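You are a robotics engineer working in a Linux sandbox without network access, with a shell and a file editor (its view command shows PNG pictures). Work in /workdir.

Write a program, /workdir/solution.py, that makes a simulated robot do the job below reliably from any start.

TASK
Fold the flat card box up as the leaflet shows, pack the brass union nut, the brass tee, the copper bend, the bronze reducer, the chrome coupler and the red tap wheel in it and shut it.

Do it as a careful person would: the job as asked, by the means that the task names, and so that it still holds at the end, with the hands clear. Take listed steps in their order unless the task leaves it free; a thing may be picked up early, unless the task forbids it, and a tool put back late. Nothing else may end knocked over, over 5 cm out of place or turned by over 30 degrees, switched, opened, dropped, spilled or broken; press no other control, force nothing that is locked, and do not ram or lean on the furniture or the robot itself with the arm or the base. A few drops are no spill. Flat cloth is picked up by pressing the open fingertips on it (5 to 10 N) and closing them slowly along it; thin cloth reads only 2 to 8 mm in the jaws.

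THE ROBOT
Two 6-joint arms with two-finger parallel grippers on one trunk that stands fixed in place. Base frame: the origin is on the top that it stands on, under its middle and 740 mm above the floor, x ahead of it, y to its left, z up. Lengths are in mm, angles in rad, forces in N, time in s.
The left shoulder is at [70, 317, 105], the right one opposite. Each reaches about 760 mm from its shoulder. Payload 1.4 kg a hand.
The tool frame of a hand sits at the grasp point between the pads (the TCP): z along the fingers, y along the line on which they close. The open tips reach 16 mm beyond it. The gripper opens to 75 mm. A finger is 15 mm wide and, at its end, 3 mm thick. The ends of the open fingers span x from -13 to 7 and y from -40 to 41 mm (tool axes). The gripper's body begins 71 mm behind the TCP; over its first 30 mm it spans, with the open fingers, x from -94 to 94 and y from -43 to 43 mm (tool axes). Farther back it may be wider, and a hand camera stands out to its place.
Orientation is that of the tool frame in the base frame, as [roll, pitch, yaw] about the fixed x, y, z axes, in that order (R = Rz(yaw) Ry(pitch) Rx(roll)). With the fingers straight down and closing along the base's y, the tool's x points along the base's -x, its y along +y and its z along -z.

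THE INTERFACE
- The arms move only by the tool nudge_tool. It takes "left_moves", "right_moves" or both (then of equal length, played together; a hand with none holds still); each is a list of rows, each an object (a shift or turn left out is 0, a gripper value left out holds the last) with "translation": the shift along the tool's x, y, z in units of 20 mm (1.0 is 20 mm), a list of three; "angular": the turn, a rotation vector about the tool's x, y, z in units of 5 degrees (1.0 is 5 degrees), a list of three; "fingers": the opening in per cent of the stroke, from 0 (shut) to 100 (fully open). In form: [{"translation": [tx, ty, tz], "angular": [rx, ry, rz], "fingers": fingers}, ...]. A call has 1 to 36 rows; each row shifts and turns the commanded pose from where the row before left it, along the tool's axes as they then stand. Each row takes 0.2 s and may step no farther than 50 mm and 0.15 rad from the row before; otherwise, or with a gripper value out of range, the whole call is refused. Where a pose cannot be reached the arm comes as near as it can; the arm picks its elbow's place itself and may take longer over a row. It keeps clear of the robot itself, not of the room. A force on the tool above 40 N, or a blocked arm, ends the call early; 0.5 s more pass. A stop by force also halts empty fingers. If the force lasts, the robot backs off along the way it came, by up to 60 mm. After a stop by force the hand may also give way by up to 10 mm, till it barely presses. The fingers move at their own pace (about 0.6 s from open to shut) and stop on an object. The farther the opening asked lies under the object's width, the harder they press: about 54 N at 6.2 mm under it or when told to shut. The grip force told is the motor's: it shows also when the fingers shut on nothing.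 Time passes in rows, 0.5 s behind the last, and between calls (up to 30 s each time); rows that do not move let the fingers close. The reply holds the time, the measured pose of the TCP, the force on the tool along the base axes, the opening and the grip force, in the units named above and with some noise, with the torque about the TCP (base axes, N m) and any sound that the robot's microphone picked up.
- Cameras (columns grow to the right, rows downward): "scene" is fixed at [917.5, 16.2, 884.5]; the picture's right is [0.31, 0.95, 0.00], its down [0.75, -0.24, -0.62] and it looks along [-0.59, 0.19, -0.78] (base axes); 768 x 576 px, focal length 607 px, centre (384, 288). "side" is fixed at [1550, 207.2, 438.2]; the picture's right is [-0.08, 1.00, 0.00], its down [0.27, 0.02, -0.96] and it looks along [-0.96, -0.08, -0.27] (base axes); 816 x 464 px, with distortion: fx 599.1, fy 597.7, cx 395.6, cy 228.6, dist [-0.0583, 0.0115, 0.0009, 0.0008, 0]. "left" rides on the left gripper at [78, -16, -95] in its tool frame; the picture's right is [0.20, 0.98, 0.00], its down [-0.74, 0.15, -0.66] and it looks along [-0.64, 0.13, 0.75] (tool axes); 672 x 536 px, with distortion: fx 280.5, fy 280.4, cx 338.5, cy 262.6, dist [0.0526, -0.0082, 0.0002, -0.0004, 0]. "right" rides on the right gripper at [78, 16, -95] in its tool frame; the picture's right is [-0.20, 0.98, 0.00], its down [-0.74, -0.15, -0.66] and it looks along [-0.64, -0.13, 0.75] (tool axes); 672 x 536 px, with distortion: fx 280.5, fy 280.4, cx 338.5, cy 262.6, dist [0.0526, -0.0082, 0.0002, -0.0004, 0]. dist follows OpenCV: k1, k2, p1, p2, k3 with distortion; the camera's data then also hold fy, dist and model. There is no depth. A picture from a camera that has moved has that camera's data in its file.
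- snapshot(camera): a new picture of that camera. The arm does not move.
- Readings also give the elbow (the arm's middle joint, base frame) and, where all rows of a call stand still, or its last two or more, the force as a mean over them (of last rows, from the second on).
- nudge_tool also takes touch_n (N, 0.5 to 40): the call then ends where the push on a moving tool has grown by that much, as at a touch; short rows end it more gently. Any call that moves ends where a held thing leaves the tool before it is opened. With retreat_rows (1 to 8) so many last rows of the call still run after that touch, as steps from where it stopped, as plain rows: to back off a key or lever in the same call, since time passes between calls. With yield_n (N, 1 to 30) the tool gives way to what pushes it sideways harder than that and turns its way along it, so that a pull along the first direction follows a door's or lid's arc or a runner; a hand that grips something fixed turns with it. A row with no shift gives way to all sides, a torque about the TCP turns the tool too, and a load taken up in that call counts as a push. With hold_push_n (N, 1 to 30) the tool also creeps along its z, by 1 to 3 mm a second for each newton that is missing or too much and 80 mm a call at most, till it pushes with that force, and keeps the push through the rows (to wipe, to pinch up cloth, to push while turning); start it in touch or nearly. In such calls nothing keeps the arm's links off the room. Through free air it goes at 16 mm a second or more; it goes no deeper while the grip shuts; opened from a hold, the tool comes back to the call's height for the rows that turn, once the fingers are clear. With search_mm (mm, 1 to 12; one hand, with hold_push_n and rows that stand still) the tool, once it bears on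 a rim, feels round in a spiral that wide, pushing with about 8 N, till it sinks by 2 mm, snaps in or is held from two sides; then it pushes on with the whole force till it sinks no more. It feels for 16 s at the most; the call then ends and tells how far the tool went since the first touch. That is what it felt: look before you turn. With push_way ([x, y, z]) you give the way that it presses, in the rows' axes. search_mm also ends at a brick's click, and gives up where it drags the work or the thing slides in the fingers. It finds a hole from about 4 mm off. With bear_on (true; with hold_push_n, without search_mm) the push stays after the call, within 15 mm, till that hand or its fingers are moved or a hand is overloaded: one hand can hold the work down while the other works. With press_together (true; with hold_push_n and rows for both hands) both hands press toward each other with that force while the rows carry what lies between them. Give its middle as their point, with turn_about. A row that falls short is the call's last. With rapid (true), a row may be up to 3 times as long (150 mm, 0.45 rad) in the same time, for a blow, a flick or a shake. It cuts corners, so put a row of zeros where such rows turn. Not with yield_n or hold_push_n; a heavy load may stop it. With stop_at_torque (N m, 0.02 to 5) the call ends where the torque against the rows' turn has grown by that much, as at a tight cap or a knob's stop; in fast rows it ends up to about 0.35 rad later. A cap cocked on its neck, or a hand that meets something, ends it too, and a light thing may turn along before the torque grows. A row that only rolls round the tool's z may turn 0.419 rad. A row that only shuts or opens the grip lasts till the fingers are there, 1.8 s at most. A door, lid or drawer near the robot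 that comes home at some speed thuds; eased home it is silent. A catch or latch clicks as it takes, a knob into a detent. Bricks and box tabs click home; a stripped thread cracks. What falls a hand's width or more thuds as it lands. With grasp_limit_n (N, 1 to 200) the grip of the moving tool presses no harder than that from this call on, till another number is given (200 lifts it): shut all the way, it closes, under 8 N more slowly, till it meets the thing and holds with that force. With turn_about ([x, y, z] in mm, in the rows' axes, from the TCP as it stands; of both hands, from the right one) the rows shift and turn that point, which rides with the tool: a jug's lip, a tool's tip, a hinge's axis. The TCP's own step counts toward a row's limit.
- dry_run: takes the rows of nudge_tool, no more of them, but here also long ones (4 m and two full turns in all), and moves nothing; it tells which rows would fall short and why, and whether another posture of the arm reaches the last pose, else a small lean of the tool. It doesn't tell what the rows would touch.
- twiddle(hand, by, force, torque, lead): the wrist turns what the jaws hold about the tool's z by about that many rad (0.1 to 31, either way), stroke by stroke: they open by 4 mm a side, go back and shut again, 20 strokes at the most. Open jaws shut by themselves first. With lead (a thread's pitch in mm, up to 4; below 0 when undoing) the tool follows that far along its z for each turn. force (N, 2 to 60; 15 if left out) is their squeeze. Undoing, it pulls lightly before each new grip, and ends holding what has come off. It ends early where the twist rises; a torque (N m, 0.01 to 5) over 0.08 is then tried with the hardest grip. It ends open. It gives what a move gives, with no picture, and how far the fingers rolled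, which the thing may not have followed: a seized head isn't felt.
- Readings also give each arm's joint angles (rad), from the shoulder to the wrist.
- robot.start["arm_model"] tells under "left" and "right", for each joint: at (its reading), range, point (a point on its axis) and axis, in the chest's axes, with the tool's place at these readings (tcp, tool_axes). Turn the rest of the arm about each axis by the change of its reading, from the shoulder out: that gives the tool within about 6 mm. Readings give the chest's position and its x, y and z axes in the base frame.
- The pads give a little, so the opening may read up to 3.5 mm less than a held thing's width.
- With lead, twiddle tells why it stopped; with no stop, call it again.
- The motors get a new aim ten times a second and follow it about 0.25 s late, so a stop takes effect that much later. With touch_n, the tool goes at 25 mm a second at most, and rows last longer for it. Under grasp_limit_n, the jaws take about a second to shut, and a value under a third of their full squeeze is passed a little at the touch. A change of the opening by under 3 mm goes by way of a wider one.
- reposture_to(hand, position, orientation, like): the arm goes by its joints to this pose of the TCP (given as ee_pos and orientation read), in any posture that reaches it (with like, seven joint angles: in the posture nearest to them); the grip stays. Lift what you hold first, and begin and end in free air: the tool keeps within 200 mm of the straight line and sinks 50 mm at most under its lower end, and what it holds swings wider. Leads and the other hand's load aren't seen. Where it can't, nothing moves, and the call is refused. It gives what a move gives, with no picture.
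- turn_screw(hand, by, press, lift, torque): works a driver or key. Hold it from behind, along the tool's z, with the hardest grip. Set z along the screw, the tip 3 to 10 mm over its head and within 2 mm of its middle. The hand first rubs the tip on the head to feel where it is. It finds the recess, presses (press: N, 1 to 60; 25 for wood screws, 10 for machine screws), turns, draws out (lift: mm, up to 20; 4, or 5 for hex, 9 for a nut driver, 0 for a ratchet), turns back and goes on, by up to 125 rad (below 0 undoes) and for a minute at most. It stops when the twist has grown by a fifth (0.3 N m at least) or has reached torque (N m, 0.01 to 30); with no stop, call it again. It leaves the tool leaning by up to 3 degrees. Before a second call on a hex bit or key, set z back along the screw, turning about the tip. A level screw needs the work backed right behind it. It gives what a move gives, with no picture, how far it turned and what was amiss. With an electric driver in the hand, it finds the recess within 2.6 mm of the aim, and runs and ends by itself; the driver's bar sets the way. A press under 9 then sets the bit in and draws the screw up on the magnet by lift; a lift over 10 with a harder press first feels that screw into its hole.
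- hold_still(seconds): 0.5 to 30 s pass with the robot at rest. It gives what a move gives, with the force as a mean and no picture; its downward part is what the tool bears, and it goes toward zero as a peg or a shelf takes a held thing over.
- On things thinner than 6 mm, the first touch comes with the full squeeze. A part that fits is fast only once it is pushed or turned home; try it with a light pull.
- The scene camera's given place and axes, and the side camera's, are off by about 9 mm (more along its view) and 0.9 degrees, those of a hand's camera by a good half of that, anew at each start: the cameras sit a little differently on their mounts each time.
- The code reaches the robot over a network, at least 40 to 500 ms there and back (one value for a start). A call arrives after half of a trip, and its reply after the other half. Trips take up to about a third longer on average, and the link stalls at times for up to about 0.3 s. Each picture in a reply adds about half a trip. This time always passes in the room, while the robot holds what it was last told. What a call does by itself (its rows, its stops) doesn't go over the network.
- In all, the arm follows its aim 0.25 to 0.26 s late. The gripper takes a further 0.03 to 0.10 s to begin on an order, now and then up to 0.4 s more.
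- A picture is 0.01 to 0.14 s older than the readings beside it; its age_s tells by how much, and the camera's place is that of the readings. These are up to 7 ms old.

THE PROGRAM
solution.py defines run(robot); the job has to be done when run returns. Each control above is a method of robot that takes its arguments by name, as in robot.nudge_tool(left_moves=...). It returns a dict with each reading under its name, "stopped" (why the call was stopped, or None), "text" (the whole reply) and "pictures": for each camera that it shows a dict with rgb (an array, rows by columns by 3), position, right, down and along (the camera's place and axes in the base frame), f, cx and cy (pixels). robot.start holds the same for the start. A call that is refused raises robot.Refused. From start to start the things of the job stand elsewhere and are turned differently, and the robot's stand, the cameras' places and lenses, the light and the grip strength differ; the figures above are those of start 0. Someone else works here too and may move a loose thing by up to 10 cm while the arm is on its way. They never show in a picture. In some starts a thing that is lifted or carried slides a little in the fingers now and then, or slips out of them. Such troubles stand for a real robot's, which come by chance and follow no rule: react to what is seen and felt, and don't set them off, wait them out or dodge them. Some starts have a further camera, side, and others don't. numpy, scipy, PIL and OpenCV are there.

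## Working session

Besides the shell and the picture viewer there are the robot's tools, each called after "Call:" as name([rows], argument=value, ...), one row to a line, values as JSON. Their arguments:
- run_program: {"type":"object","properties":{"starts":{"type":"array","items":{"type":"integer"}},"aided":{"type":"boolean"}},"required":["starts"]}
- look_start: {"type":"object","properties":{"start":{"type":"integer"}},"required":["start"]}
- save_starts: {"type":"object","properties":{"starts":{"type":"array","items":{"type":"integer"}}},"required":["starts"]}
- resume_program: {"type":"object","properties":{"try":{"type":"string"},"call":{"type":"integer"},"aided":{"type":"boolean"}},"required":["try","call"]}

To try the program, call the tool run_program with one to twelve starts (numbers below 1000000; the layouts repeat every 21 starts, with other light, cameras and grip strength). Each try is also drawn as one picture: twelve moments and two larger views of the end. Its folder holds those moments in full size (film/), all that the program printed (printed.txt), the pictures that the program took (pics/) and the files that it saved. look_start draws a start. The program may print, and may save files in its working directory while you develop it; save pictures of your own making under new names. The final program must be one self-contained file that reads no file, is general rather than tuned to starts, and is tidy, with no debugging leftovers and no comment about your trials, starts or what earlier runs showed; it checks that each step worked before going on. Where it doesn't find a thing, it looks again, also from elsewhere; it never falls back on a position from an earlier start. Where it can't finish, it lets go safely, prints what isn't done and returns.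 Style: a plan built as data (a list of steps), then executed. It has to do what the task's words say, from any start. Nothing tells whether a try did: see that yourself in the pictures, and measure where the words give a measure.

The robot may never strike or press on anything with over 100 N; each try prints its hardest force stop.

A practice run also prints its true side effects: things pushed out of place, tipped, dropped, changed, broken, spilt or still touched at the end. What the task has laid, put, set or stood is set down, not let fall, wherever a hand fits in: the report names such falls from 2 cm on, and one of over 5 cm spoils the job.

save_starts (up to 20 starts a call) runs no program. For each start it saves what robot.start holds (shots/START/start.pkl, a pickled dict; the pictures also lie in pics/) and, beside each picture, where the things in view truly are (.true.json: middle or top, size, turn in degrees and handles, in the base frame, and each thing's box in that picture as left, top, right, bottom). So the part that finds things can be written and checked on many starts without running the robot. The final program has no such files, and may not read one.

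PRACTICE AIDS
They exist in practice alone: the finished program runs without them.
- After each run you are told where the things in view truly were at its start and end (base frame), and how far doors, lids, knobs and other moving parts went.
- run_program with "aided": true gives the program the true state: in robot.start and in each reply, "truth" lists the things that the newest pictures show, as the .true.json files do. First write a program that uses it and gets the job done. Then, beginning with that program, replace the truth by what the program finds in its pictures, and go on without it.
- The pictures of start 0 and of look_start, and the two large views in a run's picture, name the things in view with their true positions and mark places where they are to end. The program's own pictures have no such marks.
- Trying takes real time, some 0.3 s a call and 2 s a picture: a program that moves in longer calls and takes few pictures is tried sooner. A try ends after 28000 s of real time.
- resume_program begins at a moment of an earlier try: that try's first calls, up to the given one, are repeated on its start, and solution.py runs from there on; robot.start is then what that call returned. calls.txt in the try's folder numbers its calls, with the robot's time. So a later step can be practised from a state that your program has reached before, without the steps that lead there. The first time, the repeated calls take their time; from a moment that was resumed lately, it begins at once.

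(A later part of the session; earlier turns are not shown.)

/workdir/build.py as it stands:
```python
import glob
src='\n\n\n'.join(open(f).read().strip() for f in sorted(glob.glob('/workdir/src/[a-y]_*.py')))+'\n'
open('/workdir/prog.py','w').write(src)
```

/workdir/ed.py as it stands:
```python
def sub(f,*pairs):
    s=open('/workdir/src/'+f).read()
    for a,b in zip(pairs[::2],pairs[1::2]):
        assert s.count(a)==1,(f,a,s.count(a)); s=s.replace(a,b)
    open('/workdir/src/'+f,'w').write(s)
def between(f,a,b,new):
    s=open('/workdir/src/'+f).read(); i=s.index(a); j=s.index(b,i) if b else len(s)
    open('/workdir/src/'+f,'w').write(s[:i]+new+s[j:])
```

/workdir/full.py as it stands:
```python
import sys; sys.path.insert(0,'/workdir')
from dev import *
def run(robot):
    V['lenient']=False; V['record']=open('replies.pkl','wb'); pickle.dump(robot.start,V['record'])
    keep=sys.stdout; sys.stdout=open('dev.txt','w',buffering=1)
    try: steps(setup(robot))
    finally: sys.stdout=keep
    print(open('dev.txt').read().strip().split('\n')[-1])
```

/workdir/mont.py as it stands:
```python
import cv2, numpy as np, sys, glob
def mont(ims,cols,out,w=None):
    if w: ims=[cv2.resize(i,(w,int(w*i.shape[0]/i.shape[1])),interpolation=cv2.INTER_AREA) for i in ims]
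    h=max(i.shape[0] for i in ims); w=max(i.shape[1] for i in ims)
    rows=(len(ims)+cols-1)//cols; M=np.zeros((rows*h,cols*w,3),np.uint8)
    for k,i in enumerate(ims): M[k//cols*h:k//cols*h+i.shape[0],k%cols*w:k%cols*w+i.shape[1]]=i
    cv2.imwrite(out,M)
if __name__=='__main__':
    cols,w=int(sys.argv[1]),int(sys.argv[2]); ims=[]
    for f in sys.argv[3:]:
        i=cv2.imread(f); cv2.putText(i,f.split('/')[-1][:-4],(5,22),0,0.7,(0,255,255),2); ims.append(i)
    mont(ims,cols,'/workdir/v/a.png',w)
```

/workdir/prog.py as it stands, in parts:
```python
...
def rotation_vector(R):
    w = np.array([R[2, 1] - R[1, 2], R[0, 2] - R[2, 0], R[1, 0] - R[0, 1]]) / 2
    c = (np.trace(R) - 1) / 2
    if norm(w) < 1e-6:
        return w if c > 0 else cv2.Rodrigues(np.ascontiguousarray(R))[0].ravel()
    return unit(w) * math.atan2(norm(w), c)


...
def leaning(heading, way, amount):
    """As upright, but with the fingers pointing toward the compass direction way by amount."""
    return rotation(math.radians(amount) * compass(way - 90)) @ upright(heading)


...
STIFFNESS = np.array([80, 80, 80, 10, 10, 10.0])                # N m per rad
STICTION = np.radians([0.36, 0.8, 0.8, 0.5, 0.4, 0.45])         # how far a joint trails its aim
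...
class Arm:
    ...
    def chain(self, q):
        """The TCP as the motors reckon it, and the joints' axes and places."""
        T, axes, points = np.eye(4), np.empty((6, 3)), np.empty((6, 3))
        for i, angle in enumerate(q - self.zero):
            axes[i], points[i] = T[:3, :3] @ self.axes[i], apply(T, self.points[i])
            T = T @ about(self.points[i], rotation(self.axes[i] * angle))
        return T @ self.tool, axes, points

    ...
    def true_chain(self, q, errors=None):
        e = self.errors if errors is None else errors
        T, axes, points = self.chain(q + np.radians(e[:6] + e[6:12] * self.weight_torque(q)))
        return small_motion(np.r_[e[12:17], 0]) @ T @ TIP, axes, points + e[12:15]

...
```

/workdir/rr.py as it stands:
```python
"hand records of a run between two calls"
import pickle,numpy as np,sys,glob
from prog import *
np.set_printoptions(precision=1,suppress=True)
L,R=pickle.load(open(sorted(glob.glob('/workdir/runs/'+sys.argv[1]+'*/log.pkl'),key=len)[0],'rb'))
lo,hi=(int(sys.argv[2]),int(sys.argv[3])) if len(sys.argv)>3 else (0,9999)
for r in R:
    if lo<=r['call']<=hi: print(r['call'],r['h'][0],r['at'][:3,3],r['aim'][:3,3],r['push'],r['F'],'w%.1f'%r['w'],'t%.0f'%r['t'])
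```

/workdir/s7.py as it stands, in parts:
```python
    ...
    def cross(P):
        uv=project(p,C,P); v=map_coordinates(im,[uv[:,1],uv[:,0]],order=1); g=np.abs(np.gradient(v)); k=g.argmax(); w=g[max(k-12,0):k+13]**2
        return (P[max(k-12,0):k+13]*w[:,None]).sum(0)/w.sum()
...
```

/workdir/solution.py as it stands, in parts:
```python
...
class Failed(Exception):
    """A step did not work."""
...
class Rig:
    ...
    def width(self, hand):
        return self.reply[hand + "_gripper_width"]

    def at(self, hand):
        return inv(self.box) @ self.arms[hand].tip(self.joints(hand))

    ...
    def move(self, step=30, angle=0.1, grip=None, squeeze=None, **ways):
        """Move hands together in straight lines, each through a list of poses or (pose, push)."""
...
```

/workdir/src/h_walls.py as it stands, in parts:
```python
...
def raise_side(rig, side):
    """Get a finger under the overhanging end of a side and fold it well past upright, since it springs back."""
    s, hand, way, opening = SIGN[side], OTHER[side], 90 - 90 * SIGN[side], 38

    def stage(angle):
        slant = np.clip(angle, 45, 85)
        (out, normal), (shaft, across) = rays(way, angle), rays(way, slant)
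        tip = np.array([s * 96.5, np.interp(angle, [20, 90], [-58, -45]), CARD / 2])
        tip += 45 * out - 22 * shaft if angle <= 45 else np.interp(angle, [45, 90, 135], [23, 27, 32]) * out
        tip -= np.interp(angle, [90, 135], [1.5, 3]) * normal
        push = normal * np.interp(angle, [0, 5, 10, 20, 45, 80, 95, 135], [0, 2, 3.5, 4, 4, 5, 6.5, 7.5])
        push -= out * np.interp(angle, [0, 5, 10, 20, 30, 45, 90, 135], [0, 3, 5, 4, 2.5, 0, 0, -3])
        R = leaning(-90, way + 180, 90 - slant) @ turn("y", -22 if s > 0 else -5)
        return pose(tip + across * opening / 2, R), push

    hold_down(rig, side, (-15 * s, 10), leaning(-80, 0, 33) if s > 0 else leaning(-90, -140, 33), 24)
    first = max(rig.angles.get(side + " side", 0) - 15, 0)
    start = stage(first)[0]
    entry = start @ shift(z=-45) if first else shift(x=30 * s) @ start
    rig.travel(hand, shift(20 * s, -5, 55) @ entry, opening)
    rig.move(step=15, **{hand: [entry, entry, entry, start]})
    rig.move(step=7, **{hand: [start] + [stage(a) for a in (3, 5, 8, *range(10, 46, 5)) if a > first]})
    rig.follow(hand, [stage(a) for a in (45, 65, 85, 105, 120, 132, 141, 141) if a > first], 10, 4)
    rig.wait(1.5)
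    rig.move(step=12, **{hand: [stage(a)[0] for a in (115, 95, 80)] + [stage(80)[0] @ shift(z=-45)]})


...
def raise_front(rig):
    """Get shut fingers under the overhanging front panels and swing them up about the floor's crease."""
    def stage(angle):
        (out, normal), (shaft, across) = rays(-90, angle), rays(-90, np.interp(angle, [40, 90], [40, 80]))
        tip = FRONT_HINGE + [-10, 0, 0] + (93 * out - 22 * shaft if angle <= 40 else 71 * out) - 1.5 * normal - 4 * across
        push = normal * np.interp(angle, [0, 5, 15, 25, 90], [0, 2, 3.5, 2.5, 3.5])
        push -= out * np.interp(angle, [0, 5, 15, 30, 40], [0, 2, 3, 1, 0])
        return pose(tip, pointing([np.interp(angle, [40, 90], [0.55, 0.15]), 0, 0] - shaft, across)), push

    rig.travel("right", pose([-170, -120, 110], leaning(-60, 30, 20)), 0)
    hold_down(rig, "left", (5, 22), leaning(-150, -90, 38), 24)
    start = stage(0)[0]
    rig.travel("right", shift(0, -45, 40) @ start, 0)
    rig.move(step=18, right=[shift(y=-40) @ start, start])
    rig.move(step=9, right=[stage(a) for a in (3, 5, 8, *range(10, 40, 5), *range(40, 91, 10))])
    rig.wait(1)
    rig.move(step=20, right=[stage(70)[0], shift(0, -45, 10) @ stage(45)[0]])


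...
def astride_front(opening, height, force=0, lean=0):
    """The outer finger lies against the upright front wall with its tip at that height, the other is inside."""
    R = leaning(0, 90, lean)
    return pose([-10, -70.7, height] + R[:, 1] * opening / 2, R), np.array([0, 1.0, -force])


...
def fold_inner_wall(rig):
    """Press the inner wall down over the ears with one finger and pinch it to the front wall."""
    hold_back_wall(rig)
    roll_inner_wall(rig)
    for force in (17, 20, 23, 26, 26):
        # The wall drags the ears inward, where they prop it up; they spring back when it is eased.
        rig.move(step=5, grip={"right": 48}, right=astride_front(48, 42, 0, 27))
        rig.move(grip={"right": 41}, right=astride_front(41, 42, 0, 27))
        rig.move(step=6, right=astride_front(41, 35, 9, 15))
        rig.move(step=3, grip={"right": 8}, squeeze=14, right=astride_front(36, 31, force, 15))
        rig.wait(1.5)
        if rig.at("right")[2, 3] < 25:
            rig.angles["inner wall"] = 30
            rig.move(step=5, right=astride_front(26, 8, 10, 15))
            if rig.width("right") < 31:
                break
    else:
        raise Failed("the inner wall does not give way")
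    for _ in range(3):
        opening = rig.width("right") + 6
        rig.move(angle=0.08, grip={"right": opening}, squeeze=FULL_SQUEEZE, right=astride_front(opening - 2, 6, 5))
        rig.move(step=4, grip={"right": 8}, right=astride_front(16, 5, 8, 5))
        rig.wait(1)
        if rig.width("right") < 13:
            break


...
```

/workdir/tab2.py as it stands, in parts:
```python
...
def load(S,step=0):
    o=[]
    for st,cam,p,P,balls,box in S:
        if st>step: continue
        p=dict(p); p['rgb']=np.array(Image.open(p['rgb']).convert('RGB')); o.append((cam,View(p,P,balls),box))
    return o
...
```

```bash
cd /workdir; python3 - <<'E'
import pickle,numpy as np,glob
from prog import *
np.set_printoptions(precision=1,suppress=True,linewidth=200)
L,R=pickle.load(open('runs/093_start4032/log.pkl','rb'))
for r in R:
    if r['h']=='left' and (205<=r['call']<=240): print(r['call'],r['at'][:3,3],r['aim'][:3,3],r['push'],r['F'],'err',r['err'],'q',np.degrees(r['q']))
print()
for d in sorted(glob.glob('runs/09[23]*')):
    L,R=pickle.load(open(d+'/log.pkl','rb'))
    r=[r for r in R if r['step']==11 and r['h']=='left'][0]
    print(d[-4:],r['at'][:3,3],r['F'],'err',r['err'],'q',np.degrees(r['q']))
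f=open('runs/093_start4032/replies.pkl','rb'); pickle.load(f)
for i in range(1,222):
    n,k,r=pickle.load(f)
print(r['text'][:100])
E
sed -n '/^class Arm/,$p' src/a_core.py; ls runs/093_start4032/film
```

```text
222 [ 7.  26.   6.6] [ 7.  26.   6.6] [0. 0. 0.] [-1.6  1.1 -1. ] err [0. 0. 0. 0. 0. 0.] q [ 59.5  13.3 124.5   8.2  98.3 -45.2]
223 [ 5.9 25.5  6.3] [ 7.  26.   6.5] [0. 0. 0.] [-0.3 -0.1  2.5] err [ 0.2 -0.   0.4 -0.8  0.2 -0.3] q [ 59.5  13.3 124.5   8.2  98.3 -45.2]
224 [  3.5  56.1 100.3] [ 5.8 56.4 99.9] [0. 0. 0.] [-0.2  1.5 -2.3] err [ 0.3 -0.1  0.1 -0.3 -0.   0.3] q [ 61.1  -1.2 117.3  30.1  99.3 -43.9]
233 [ 3.4 19.7 70.1] [ 5.  22.  67.9] [0. 0. 0.] [-0.9  0.7  0.7] err [ 0.2  0.2 -0.6  0.2  0.1 -0. ] q [ 58.4   7.8 115.5  21.6  96.5 -45.3]
238 [ 7.7 23.5  7.2] [ 7.7 23.5  7.2] [0. 0. 0.] [0.1 0.4 0.8] err [0. 0. 0. 0. 0. 0.] q [ 58.4  14.  124.    6.8  97.1 -46.2]
239 [ 8.1 23.2  6.6] [ 7.7 23.5  7.1] [0. 0. 0.] [-0.6  0.6  2.2] err [-0.1  0.1  0.  -0.1 -0.  -0. ] q [ 58.4  14.  124.    6.8  97.1 -46.2]
240 [  5.4  54.  101.5] [ 7.  54.5 99.9] [0. 0. 0.] [ 0.8  0.  -1.7] err [ 0.2 -0.  -0.3  0.2 -0.1  0.1] q [ 59.8  -0.8 117.3  28.3  98.  -45. ]

4001 [ 5.8 37.4 -5.8] [-1.9  2.5 29.8] err [ 0.4 -0.2  0.5  3.3 -0.  -0.2] q [ 58.2  13.4 124.5   4.7  95.7 -49.5]
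4004 [ 4.4 35.6 -5.6] [-1.4  3.2 28.5] err [0.6 0.1 0.3 3.1 0.1 0.1] q [ 58.6  12.5 125.6   3.5  96.3 -51.4]
4005 [ 3.2 37.4 -5.9] [-1.9  3.2 29. ] err [ 0.8  0.   0.3  3.4 -0.1  0.6] q [ 59.9  13.6 123.9   3.8 100.2 -48.7]
4007 [ 4.3 36.8 -6.2] [-0.5  4.4 29.3] err [ 0.6 -0.1  0.6  2.8 -0.3  0.1] q [ 59.9  12.7 124.9   3.5  98.8 -43.4]
4010 [ 2.6 36.7 -6.3] [-1.2  4.4 27.3] err [ 0.6  0.   0.4  3.1 -0.9  0.3] q [ 59.7  12.8 124.9   3.  101.4 -46.8]
4012 [-0.6 37.2 -7.7] [-1.2  3.3 25.3] err [ 1.1  0.2  0.6  2.7 -0.8  0.7] q [ 60.4  11.2 126.1   1.   99.9 -45.6]
4013 [ 2.3 39.3 -6.8] [-1.1  4.9 28.2] err [ 0.9 -0.1  0.5  3.7 -0.3  0.3] q [ 60.   12.4 125.1   2.  100.1 -47.5]
4015 [ 6.3 38.2 -4.5] [-0.7  4.3 27.6] err [ 0.8 -0.4  0.7  3.3  0.7 -0.2] q [ 59.7  14.4 123.1   5.9  99.9 -48. ]
4019 [-0.6 40.5 -6.7] [-3.   4.3 29.3] err [ 0.9 -0.4  0.5  4.1 -1.2  0.8] q [ 60.7  10.9 127.5   0.5 100.5 -51. ]
4028 [ 6.3 40.1 -6.7] [-0.9  3.  27.5] err [ 0.3 -0.5  1.   3.3 -0.8  0.1] q [ 59.6  12.5 125.2   3.5  99.5 -42.7]
4032 [ 7.  26.   6.6] [-1.6  1.1 -1. ] err [0. 0. 0. 0. 0. 0.] q [ 59.5  13.3 124.5   8.2  98.3 -45.2]
4035 [ 4.  37.8 -6.6] [-1.4  5.8 29.1] err [ 0.6 -0.1  0.7  3.  -0.3  0.3] q [ 59.8  13.7 123.7   3.9  99.3 -53.3]
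4038 [ 1.6 39.1 -7.6] [-1.8  2.7 27.3] err [ 0.7 -0.1  0.6  3.5 -1.   0.4] q [ 59.2  10.  127.6   0.7  96.3 -45.7]
4039 [ 5.6 36.4 -5.5] [ 0.6  4.5 28.9] err [ 0.8  0.1  0.3  3.3  0.9 -0.1] q [ 60.   12.7 125.7   4.   99.  -47.1]
4041 [ 5.1 39.2 -5.9] [-1.   1.6 29.2] err [ 0.5 -0.3  0.4  3.9 -0.2  0.3] q [ 59.1  13.2 125.    4.3  98.6 -43.6]
4042 [ 8.3 37.9 -5.1] [-1.   4.  28.4] err [ 0.2 -0.2  0.3  4.   0.  -0.3] q [ 59.1  14.3 123.3   6.2 100.1 -46.9]
4048 [ 9.  36.5 -4. ] [-0.2  3.2 29.6] err [ 0.3 -0.3  0.5  3.3  0.7 -0.3] q [ 58.5  13.9 124.5   6.3  97.  -49.3]
4052 [ 3.3 39.2 -7.1] [-1.2  5.  29.9] err [ 0.8 -0.2  0.8  3.2 -0.4  0.3] q [ 59.9  13.3 124.2   3.1 100.8 -47.4]
clock: 378.8
left_ee_pos: [306.8, -13.2, 9.8]
left_orientation: [2.611, 0.316, 1.271]
left_contact_f
class Arm:
    """Kinematics of one arm, its measured errors, and what its soft joints were last told."""

    def __init__(self, name, start):
        model, chest = start["arm_model"][name], np.array(start["chest position"])
        self.name = name
        self.zero = np.array(model["at"])[JOINTS]
        self.axes = unit(np.array(model["axis"])[JOINTS])
        self.points = np.array(model["point"])[JOINTS] + chest
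        self.limits = np.array(model["range"])[JOINTS]
        u, _, v = np.linalg.svd(np.array(model["tool_axes"]).T)
        self.tool = pose(np.array(model["tcp"]) + chest, u @ v)
        self.mount = inv(reading(start, name) @ TIP) @ camera_pose(start["pictures"][name])
        self.foot = self.points[0] * [1, 1, 0]
        self.errors = ERROR_MEAN.copy()
        self.told = self.tool.copy()
        self.goal, self.push, self.drag = self.zero.copy(), np.zeros(3), np.zeros(6)

    def chain(self, q):
        """The TCP as the motors reckon it, and the joints' axes and places."""
        T, axes, points = np.eye(4), np.empty((6, 3)), np.empty((6, 3))
        for i, angle in enumerate(q - self.zero):
            axes[i], points[i] = T[:3, :3] @ self.axes[i], apply(T, self.points[i])
            T = T @ about(self.points[i], rotation(self.axes[i] * angle))
        return T @ self.tool, axes, points

    def weight_torque(self, q):
        T, axes, p = self.chain(q)
        centres = np.vstack([(p[1:4] + p[2:5]) / 2, p[5], apply(T, [-40, 0, -90])])
        borne = LINK_MASS * (np.arange(1, 6) >= np.arange(6)[:, None])
        lever = ((centres - p[:, None]) * borne[..., None]).sum(1)
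        return 9.81e-3 * (lever[:, 0] * axes[:, 1] - lever[:, 1] * axes[:, 0])

    def true_chain(self, q, errors=None):
        e = self.errors if errors is None else errors
        T, axes, points = self.chain(q + np.radians(e[:6] + e[6:12] * self.weight_torque(q)))
        return small_motion(np.r_[e[12:17], 0]) @ T @ TIP, axes, points + e[12:15]

    def tip(self, q, errors=None):
        return self.true_chain(q, errors)[0]

    def true_mount(self, errors=None):
        return self.mount @ small_motion((self.errors if errors is None else errors)[17:])

    def balls(self, q, width):
        """Balls (x, y, z, radius) that cover the arm and its hand; the last one is the camera."""
        T, axes, p = self.true_chain(q)
        finger = FINGER_BALLS + [0, width / 2, 0, 0]
        hand = np.vstack([finger, finger * [1, -1, 1, 1], HAND_BALLS, [*self.mount[:3, 3] - [0, 0, 8], 24]])
        hand[:, :3] = apply(T, hand[:, :3])
        forearm = p[3] + 0.97 * rotation(0.24 * axes[2]) @ (p[2] - p[3])
        motor = axes[4] if self.name == "left" else -axes[4]
        links = np.vstack([np.linspace(p[0], p[1], 2), np.linspace(p[1], p[2], 7),
                           np.linspace(forearm, p[3], 7), np.linspace(p[3], p[4], 2), p[4] + 55 * motor])
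        return np.vstack([np.c_[links, np.full(len(links), 38)], hand])

    def ideal_joints(self, T):
        wrist = apply(T, [-44, 0, -182.2]) - self.points[0]
        azimuth = math.atan2(wrist[1], wrist[0])
        R = rotation([0, 0, -azimuth]) @ T[:3, :3]
        pitch, side = math.atan2(R[0, 2], R[2, 2]) % (2 * np.pi), math.asin(np.clip(R[1, 2], -1, 1))
        x = math.hypot(wrist[0], wrist[1]) - 20 - 74 * math.sin(pitch)
        z = wrist[2] - 40.9 - 74 * math.cos(pitch)
        upper, lower = 264, 252.3
        bend = math.acos(np.clip((x * x + z * z - upper ** 2 - lower ** 2) / (2 * upper * lower), -1, 1))
        shoulder = math.atan2(x, z) - math.atan2(lower * math.sin(bend), upper + lower * math.cos(bend))
        elbow = bend + 0.2402
        R = rotation([side, 0, 0]) @ rotation([0, -pitch, 0]) @ R
        k = 1 if self.name == "right" else -1
        return np.array([k * azimuth, shoulder, elbow, pitch - shoulder - elbow,
                         np.pi / 2 - k * side, k * math.atan2(R[1, 0], R[0, 0])])

    def solve(self, T):
        """Joints for a pose, and by how much they miss it; the hand tilts outward where it must."""
        low, high = self.limits[:, 0] + 0.03, self.limits[:, 1] - 0.03
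        across = compass(bearing(T[:3, 3] - self.foot) - 90)
        for tilt in np.arange(0, 45, 0.5):
            aim = pose(T[:3, 3], rotation(across * math.radians(tilt)) @ T[:3, :3])
            q = self.ideal_joints(aim)
            if q[3] > high[3] + 0.15 or q[2] < 0.3:
                continue
            for _ in range(4):
                q = self.ideal_joints(aim @ inv(self.tip(q)) @ self.chain(q)[0] @ TIP)
            if q[3] <= high[3] - 0.02 and q[2] > 0.55:
                break
        q = np.clip(q, low, high)
        return q, strides(self.tip(q), T, 1, math.radians(1))

    def swing(self, start, end):
        """Even steps from one set of joints to another, each short enough for a row."""
        places = [self.chain(q)[0] for q in np.linspace(start, end, 5)]
        n = math.ceil(4 * max(strides(A, B, 42, 0.13) for A, B in zip(places, places[1:])))
        return list(np.linspace(start, end, max(n, 1) + 1)[1:])

    def force_for(self, q, distance):
        """The push that would shift the free fingertips by that vector."""
        T, axes, points = self.true_chain(q)
        levers = np.cross(axes, T[:3, 3] - points)
        return np.linalg.solve(levers.T @ (levers / STIFFNESS[:, None]) / 1000, distance)

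    def mind(self, q):
        """Where friction has left a free joint off its aim, pull it the way that it has to go."""
        if not self.push.any():
            self.drag = np.where(abs(self.goal - q) > STICTION / 2, np.sign(self.goal - q), self.drag)

    def row(self, q, push):
        """The row that brings the joints to q while the fingertips push with that force."""
        T, axes, points = self.true_chain(q)
        self.drag = np.clip(self.drag + (q - self.goal) / math.radians(0.15), -1, 1)
        self.goal, self.push = q, push
        torque = np.cross(axes, T[:3, 3] - points) @ push / 1000
        move = inv(self.told) @ self.chain(q + self.drag * STICTION + torque / STIFFNESS)[0]
        move = blend(np.eye(4), move, 1 / max(1, strides(np.eye(4), move, 49, 0.148)))
        self.told = self.told @ move
        return {"translation": (move[:3, 3] / 20).tolist(),
                "angular": (np.degrees(rotation_vector(move[:3, :3])) / 5).tolist()}
00_0s.png
01_20s.png
02_53s.png
03_77s.png
04_99s.png
05_130s.png
06_179s.png
07_225s.png
08_280s.png
09_346s.png
10_438s.png
11_476s.png
```

```bash
cd /workdir; python3 - <<'E'
import pickle,numpy as np,glob
np.set_printoptions(precision=2,suppress=True,linewidth=200)
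for run,c in (('093_start4032',236),):
  f=open(f'runs/{run}/replies.pkl','rb'); pickle.load(f)
  for i in range(1,c+1):
    n,k,r=pickle.load(f)
    if i in (220,233,236):
        print(i,n,len(k['left_moves']),[l for l in r['text'].split('\n') if not l.startswith(('right','chest'))])
        print(np.array([[*np.array(m['translation'])*20,*np.array(m['angular'])*5] for m in k['left_moves']])[-14:])
E
python3 mont.py 2 672 runs/093_start4032/views/048.png runs/093_start4032/views/049.png runs/093_start4032/film/10*.png runs/093_start4032/views/047.png
```

```text
220 nudge_tool 30 ['clock: 377.9', 'left_ee_pos: [307.7, -11.9, 8.9]', 'left_orientation: [2.613, 0.313, 1.272]', 'left_contact_force: [-0.3, -1.2, 2.6]', 'left_ft_torque: [0.0, 0.02, 0.0]', 'left_gripper_width: 0.0', 'left_grasp_force: 41.8', 'left_joint angles: [1.038, 0.234, 0.0, 2.173, 0.145, 1.716, -0.789]', 'left_elbow: [101.0, 230.0, 361.8]', "left joints allow a turn about the tool's z of: [1.222, -2.967]", 'stops so far: 1', 'stopped in row 30 (left hand): the arm was blocked (hand on something outside); the commanded pose is now the measured one']
[[  1.21  -1.26   0.25  -2.27  -0.48   5.16]
 [  1.11  -1.32   0.22  -2.27  -0.48   5.16]
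 [  1.01  -1.38   0.2   -2.26  -0.48   5.17]
 [  0.9   -1.42   0.17  -2.26  -0.49   5.17]
 [  0.79  -1.47   0.13  -2.25  -0.49   5.17]
 [ 13.67 -18.43   7.71   3.5    2.46   0.15]
 [ 13.02 -17.34   7.04   3.37   2.36   0.08]
 [ 10.73 -14.37   4.17   2.86   1.88  -0.04]
 [ 10.7  -14.12   4.22   2.84   1.89  -0.09]
 [ 10.67 -13.88   4.26   2.83   1.91  -0.13]
 [ 10.63 -13.63   4.3    2.82   1.93  -0.17]
 [ 10.59 -13.38   4.32   2.81   1.95  -0.21]
 [ 10.55 -13.13   4.34   2.79   1.96  -0.26]
 [ 10.5  -12.88   4.34   2.78   1.98  -0.3 ]]
233 nudge_tool 2 ['clock: 396.7', 'left_ee_pos: [314.1, -20.0, 73.1]', 'left_orientation: [2.613, 0.345, 1.27]', 'left_contact_force: [-1.1, -0.1, 0.7]', 'left_ft_torque: [0.06, 0.02, 0.04]', 'left_gripper_width: 0.0', 'left_grasp_force: 41.3', 'left_joint angles: [1.023, 0.14, 0.0, 2.005, 0.38, 1.686, -0.791]', 'left_elbow: [89.9, 251.1, 365.9]', "left joints allow a turn about the tool's z of: [1.222, -2.967]", 'stops so far: 1']
[[-1.57  5.46 33.59  0.88 -0.55 -0.07]
 [-1.5   5.43 24.77  0.09 -0.79 -0.45]]
236 nudge_tool 12 ['clock: 401.2', 'left_ee_pos: [315.5, -15.2, 8.9]', 'left_orientation: [2.604, 0.328, 1.264]', 'left_contact_force: [-1.9, 0.1, 1.9]', 'left_ft_torque: [-0.03, 0.0, 0.02]', 'left_gripper_width: 0.0', 'left_grasp_force: 41.1', 'left_joint angles: [1.019, 0.246, 0.0, 2.164, 0.12, 1.696, -0.808]', 'left_elbow: [104.1, 228.2, 361.1]', "left joints allow a turn about the tool's z of: [1.222, -2.967]", 'stops so far: 2', 'stopped in row 12 (left hand): the arm was blocked (hand on something outside); the commanded pose is now the measured one']
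[[ 15.71 -18.99  19.81   1.19   1.06   0.26]
 [  6.98  -9.57  17.08   0.06  -0.04   0.09]
 [  7.    -9.59  17.07   0.06  -0.04   0.09]
 [ 10.55 -14.64   3.19   2.91   1.83  -0.04]
 [ 10.54 -14.42   3.27   2.9    1.85  -0.08]
 [ 10.53 -14.21   3.34   2.89   1.87  -0.12]
 [ 10.51 -13.99   3.4    2.88   1.89  -0.16]
 [ 10.49 -13.77   3.45   2.87   1.91  -0.2 ]
 [ 10.47 -13.55   3.5    2.86   1.93  -0.24]
 [ 10.44 -13.33   3.53   2.85   1.95  -0.29]
 [ 10.41 -13.11   3.56   2.83   1.96  -0.33]
 [ 10.38 -12.88   3.58   2.82   1.98  -0.37]]
```

View /workdir/v/a.png

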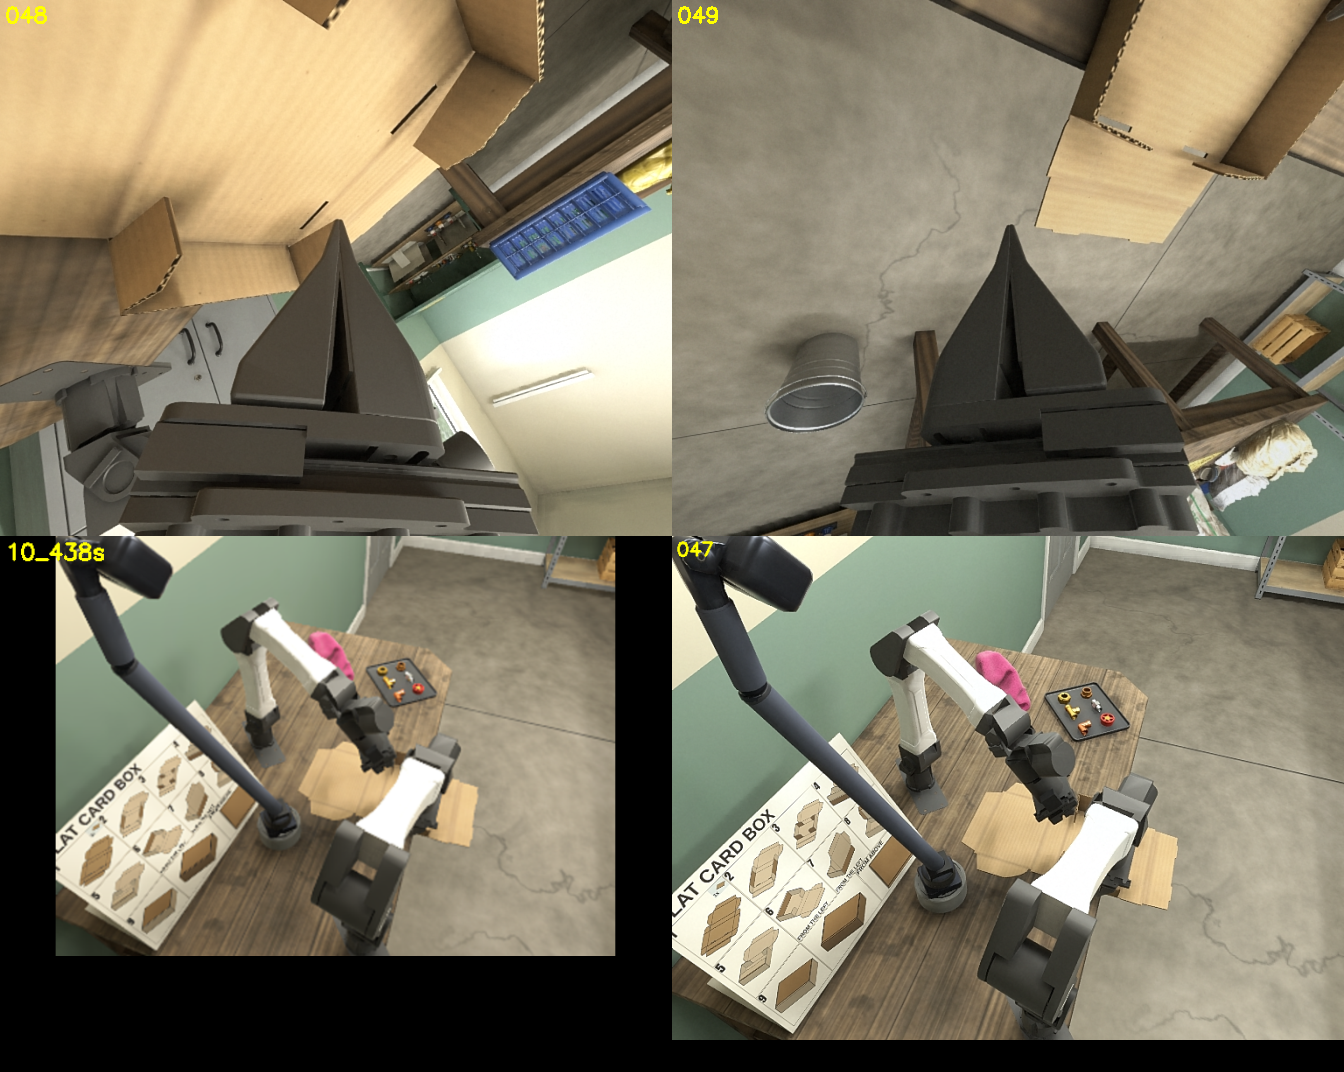

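```bash
cd /workdir; cat > lagmax.py <<'E'
import pickle,numpy as np,glob,sys,collections
from prog import *
np.set_printoptions(precision=1,suppress=True,linewidth=200)
S=collections.defaultdict(list)
for d in sorted(sum((glob.glob('runs/'+a+'*') for a in sys.argv[1:]),[])):
    try: L,R=pickle.load(open(d+'/log.pkl','rb')); m=pickle.loads(pickle.load(open(d+'/marks.pkl','rb'))[3])[0]
    except Exception: continue
    B=m['box'][:3,:3]; best={}
    for r in R:
        if norm(r['push'])<8 or r['step']>14 and 0: continue
        a=m['arms'][r['h']]; T,axes,points=a.true_chain(r['q'])
        dq=np.cross(axes,T[:3,3]-points)@(B@r['push'])/1000/STIFFNESS+r['drag']*STICTION
        meas=r['q']+np.radians(r['err']); lag=np.degrees(r['q']+dq-meas)
        A,C=a.chain(meas)[0],a.chain(r['q']+dq)[0]; dist=norm((A-C)[:3,3]); ang=np.degrees(norm(rotation_vector((inv(A)@C)[:3,:3])))
        k=(r['step'],r['h'])
        if k not in best or abs(lag).max()>best[k][0]: best[k]=(abs(lag).max(),abs(lag).argmax(),dist,ang,abs(np.degrees(dq)).max(),norm(r['push']))
    for k,v in best.items(): S[k].append(v)
for k in sorted(S):
    v=np.array(S[k]); print(k,len(v),'joint',int(np.median(v[:,1])),'lag',np.percentile(v[:,0],[0,50,100]),'dist',np.percentile(v[:,2],[0,50,100]),'ang',v[:,3].max().round(),'ff',v[:,4].max().round(1),'F',v[:,5].max())
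E
python3 lagmax.py 08 09; grep -h "blocked" runs/0[6-9]*/dev.txt runs/0[6-9]*/printed.txt 2>/dev/null | grep '!!' | cut -c1-70 | head -20;  grep -l "blocked" runs/0*/dev.txt runs/0*/printed.txt
```

```text
(3, 'left') 51 joint 4 lag [ 9.5 10.1 10.8] dist [ 97.3 102.9 107.7] ang 19.0 ff 11.2 F 24.0
(4, 'right') 51 joint 3 lag [12.9 14.1 15.3] dist [131.1 134.9 141.1] ang 28.0 ff 17.0 F 24.0
(5, 'right') 51 joint 3 lag [6.4 7.7 9.6] dist [87.5 94.2 99. ] ang 20.0 ff 11.8 F 19.0
(8, 'left') 51 joint 4 lag [6.7 7.4 8.1] dist [80.  83.4 85.9] ang 15.0 ff 8.2 F 19.0
(9, 'left') 3 joint 4 lag [7.  7.  7.1] dist [76.8 80.  83.3] ang 14.0 ff 7.6 F 19.0
(11, 'left') 50 joint 3 lag [12.4 13.5 14.6] dist [138.9 144.8 148. ] ang 29.0 ff 17.4 F 24.0
(12, 'left') 50 joint 3 lag [ 8.3  9.7 11.8] dist [ 99.1 105.1 109.7] ang 22.0 ff 12.0 F 20.0
(13, 'left') 4 joint 3 lag [ 9.1 10.7 12.2] dist [103.1 106.3 109.9] ang 22.0 ff 12.0 F 20.0
(13, 'right') 50 joint 3 lag [3.2 4.  6.5] dist [24.  31.3 52.2] ang 4.0 ff 6.7 F 17.029386365926403
(14, 'right') 50 joint 1 lag [5.4 6.7 7.7] dist [48.1 62.2 68.2] ang 9.0 ff 7.3 F 26.019223662515376
(19, 'left') 50 joint 3 lag [7.1 7.5 8.3] dist [35.2 37.2 41.4] ang 8.0 ff 7.3 F 17.0
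(20, 'left') 50 joint 4 lag [6.5 7.2 9.2] dist [37.4 40.7 46.8] ang 10.0 ff 6.7 F 17.0
(31, 'left') 48 joint 4 lag [4.3 5.4 6.4] dist [43.5 46.3 48.6] ang 9.0 ff 7.2 F 11.074652313975033
  !! 220 stopped in row 30 (left hand): the arm was blocked (hand on s
  !! 236 stopped in row 12 (left hand): the arm was blocked (hand on s
  !! 252 stopped in row 12 (left hand): the arm was blocked (hand on s
  !! 268 stopped in row 12 (left hand): the arm was blocked (hand on s
runs/093_start4032/dev.txt
runs/049_start12/printed.txt
```

```bash
cd /workdir; cat > /tmp/e.py <<'E'
import sys; sys.path.insert(0,'/workdir')
from ed import sub
sub('h_walls.py','leaning(-150, -90, 38), 24)','leaning(-150, -90, 38), 22)','leaning(-90, -140, 33), 24)','leaning(-90, -140, 33), 23)')
E
python3 /tmp/e.py; python3 build.py; python3 rr.py 093_start4038 240 292; python3 - <<'E'
import pickle,glob,numpy as np
for d in sorted(glob.glob('/workdir/runs/08[238]*')+glob.glob('/workdir/runs/09[23]*')):
    try: L,R=pickle.load(open(d+'/log.pkl','rb'))
    except Exception: continue
    r=[x for x in R if x['step']==13 and x['h']=='right' and abs(x['aim'][2,3]-31)<7 and -x['push'][2]>16]
    print(d[-4:],' '.join('%.0f:%.0f'%(-x['push'][2],x['at'][2,3]) for x in r),end=' | ')
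E
```

```text
241 r [ -11.1 -150.6  117.2] [ -10.  -149.7  116.9] [0. 0. 0.] [-3.2  2.6 -1.3] w44.3 t410
242 r [  -9.7 -149.7   67.6] [ -10.  -149.7   66.9] [0. 0. 0.] [-0.9 -0.5 -0.8] w44.3 t411
243 r [-10.  -52.6  46. ] [-10.1 -49.1  39.6] [ 0.  1. -9.] [ 3.2 -3.5 12.8] w43.9 t417
244 r [-11.  -51.1  51.9] [-10.  -49.2  52.9] [0. 1. 0.] [-3.4  0.4 -0.8] w48.2 t419
245 r [-11.1 -53.4  53. ] [-10.  -52.4  51.3] [0. 1. 0.] [-2.8  0.4 -1. ] w41.0 t420
246 r [-10.3 -50.8  34.7] [-10.1 -50.8  40.3] [ 0.  1. -9.] [ 2.1 -2.   6.7] w41.0 t422
247 r [-10.9 -53.8  31.1] [-10.  -53.2  35.7] [  0.   1. -17.] [-1.  -0.  16.4] w37.1 t424
249 r [-11.  -46.9  32.8] [-10.  -49.2  52.9] [0. 1. 0.] [ 2.8  1.6 -5.3] w51.1 t430
250 r [-11.2 -46.4  34.6] [-10.  -52.4  51.3] [0. 1. 0.] [-2.2  4.3 -6.2] w51.5 t431
251 r [ -9.2 -50.8  18.3] [-10.1 -50.8  40.3] [ 0.  1. -9.] [ 0.7  0.6 -0.4] w44.6 t432
252 r [ -9.9 -54.1  11. ] [-10.  -53.2  35.7] [  0.   1. -20.] [-0.2  2.1  9.8] w41.8 t435
254 r [ -9.5 -54.6  -2.3] [-10.  -58.1  11.4] [  0.   1. -10.] [3.2 0.1 8.6] w32.8 t440
255 r [-10.9 -44.9  44.6] [-10.  -49.2  52.9] [0. 1. 0.] [ 2.4  1.3 -3.6] w50.0 t443
256 r [-10.7 -44.5  46.9] [-10.  -52.4  51.3] [0. 1. 0.] [-2.   3.4 -4.1] w49.7 t443
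257 r [ -9.8 -52.7  19.8] [-10.1 -50.8  40.3] [ 0.  1. -9.] [ 3.  -1.4  1.3] w45.7 t445
258 r [ -9.7 -61.6  -2.4] [-10.  -53.2  35.7] [  0.   1. -23.] [ 0.8  0.4 10.7] w42.8 t448
260 r [ -8.9 -60.1  -2.5] [-10.  -58.1  11.4] [  0.   1. -10.] [ 2.9 -1.1  9.5] w42.8 t453
261 r [ -9.  -49.9  50.5] [-10.  -49.2  52.9] [0. 1. 0.] [ 2.7 -0.7 -1.7] w47.9 t456
262 r [ -9.6 -50.7  50.2] [-10.  -52.4  51.3] [0. 1. 0.] [-2.5  1.6 -0.2] w46.8 t457
263 r [ -9.9 -57.8  16.8] [-10.1 -50.8  40.3] [ 0.  1. -9.] [ 1.8 -2.5 -0.1] w45.4 t459
267 l [ -6.1 103.6  -2.1] [-2.1 98.5  3. ] [  0.   0. -20.] [-0.6  0.6 18.9] w0.0 t465
268 r [ -8.1 -66.4  -2.4] [-10.  -53.2  35.7] [  0.   1. -26.] [-3.5 -0.  11.5] w36.0 t466
270 r [ -7.6 -65.2  -2.5] [-10.  -58.1  11.4] [  0.   1. -10.] [ 4.7 -3.9  9.7] w35.6 t471
271 r [ -8.4 -50.1  47.6] [-10.  -49.2  52.9] [0. 1. 0.] [-0.8  0.1 -3.2] w47.9 t474
272 r [ -8.5 -51.1  49.2] [-10.  -52.4  51.3] [0. 1. 0.] [-3.   2.   0.7] w46.8 t476
273 r [ -9.3 -57.9  18.3] [-10.1 -50.8  40.3] [ 0.  1. -9.] [-0.6 -2.  -0.5] w45.4 t478
274 r [ -7.  -66.7  -3.3] [-10.  -53.2  35.7] [  0.   1. -26.] [-0.4 -1.1 13.4] w41.0 t480
276 r [ -7.4 -64.1  -2.3] [-10.  -58.1  11.4] [  0.   1. -10.] [-0.1 -1.1  8.8] w36.4 t485
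277 l [-5.  96.4  6.5] [ -6.6 104.2  -2.5] [0. 0. 0.] [0.6 0.7 9. ] w0.0 t488
278 l [ -3.9 131.2 103.1] [ -6.5 132.3 100. ] [0. 0. 0.] [-0.4 -0.2 -1.3] w0.0 t490
279 r [ -7.8 -66.   -3.6] [ -7.3 -63.7  -2.2] [0. 0. 0.] [ 0.8 -0.6  3. ] w52.2 t492
280 r [-10.1 -75.9  97.3] [ -7.2 -75.9 100. ] [0. 0. 0.] [-0.4  1.1 -0.8] w52.2 t494
281 l [ 2.  96.4 65.2] [ 0.  95.1 68. ] [0. 0. 0.] [-0.2 -0.4  1.2] w0.0 t495
284 l [ -3.4 105.5  -3.1] [ 0.  95.1  3. ] [  0.   0. -20.] [-1.2  2.6 24.3] w0.0 t498
285 r [ -10.5 -114.7   89.8] [ -10.  -111.9   93.2] [0. 0. 0.] [ 0.8 -0.   0.3] w44.3 t500
286 r [ -10.2 -111.    44.2] [ -10.  -112.    43.2] [0. 0. 0.] [-2.4  1.7 -0.3] w44.3 t503
287 r [ -9.7 -47.7  40.5] [-10.1 -49.1  39.6] [ 0.  1. -9.] [ 1.5 -3.6  9.8] w44.3 t508
288 r [-10.7 -53.7  47.7] [-10.  -49.2  52.9] [0. 1. 0.] [ 3.3 -2.7  1.1] w48.6 t510
289 r [-10.8 -55.1  50.3] [-10.  -52.4  51.3] [0. 1. 0.] [-3.   0.9 -1. ] w41.8 t511
290 r [ -9.1 -53.1  30. ] [-10.  -50.8  40.3] [ 0.  1. -9.] [-1.1 -1.1  2.2] w37.8 t513
291 r [ -9.2 -60.2   0.3] [-10.  -53.2  35.7] [  0.   1. -17.] [ 1.8 -1.1  5.2] w20.9 t515
1008 17:33 20:8 | 1012 17:11 | 1014 17:10 | 1020 17:32 20:6 | 1022 17:10 | 1023 17:31 20:6 23:-0 26:0 26:-3 17:1 | 1024 17:9 | 1026 17:5 | 1027 17:32 20:-1 | 2017 17:33 20:4 | 2018 17:10 | 2019 17:7 | 2021 17:33 20:-0 17:12 | 2023 17:7 | 2024 17:17 | 2025 17:9 | 2026  | 2027 17:14 | 2021 17:8 | 2024 17:11 | 2026 17:12 | 3038 17:12 | 3042 17:8 | 3050 17:7 | 3052 17:8 | 3054 17:7 | 3084 17:4 | 4001 17:9 | 4004 17:20 | 4005 17:32 20:-0 | 4007 17:7 | 4010 17:6 | 4012 17:9 | 4013 17:11 | 4015 17:4 | 4019 17:7 | 4028 17:33 20:-1 | 4032  | 4035 17:8 | 4038 17:31 20:11 23:-2 26:-2 26:-3 17:0 | 4039 17:8 | 4041 17:9 | 4042 17:32 20:9 | 4048 17:10 | 4052 17:32 20:4 | 
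```

```bash
cd /workdir; cat > /tmp/e.py <<'E'
import sys; sys.path.insert(0,'/workdir')
from ed import sub
sub('h_walls.py','''        if rig.at("right")[2, 3] < 25:
            rig.angles["inner wall"] = 30
            rig.move(step=5, right=astride_front(26, 8, 10, 15))
            if rig.width("right") < 31:
                break
    else:
        raise Failed("the inner wall does not give way")
''','''        if rig.at("right")[2, 3] < 25:
            break
    else:
        raise Failed("the inner wall does not give way")
    rig.angles["inner wall"] = 30
    rig.move(step=5, right=astride_front(26, 8, 10, 15))
    if rig.width("right") > 31:
        raise Failed("the inner wall is wedged between the jaws")
''')
E
python3 /tmp/e.py; python3 build.py; cp full.py solution.py; rm -rf runs/08[0-3]*/pics runs/088*/pics
```

```text
(no output)
```

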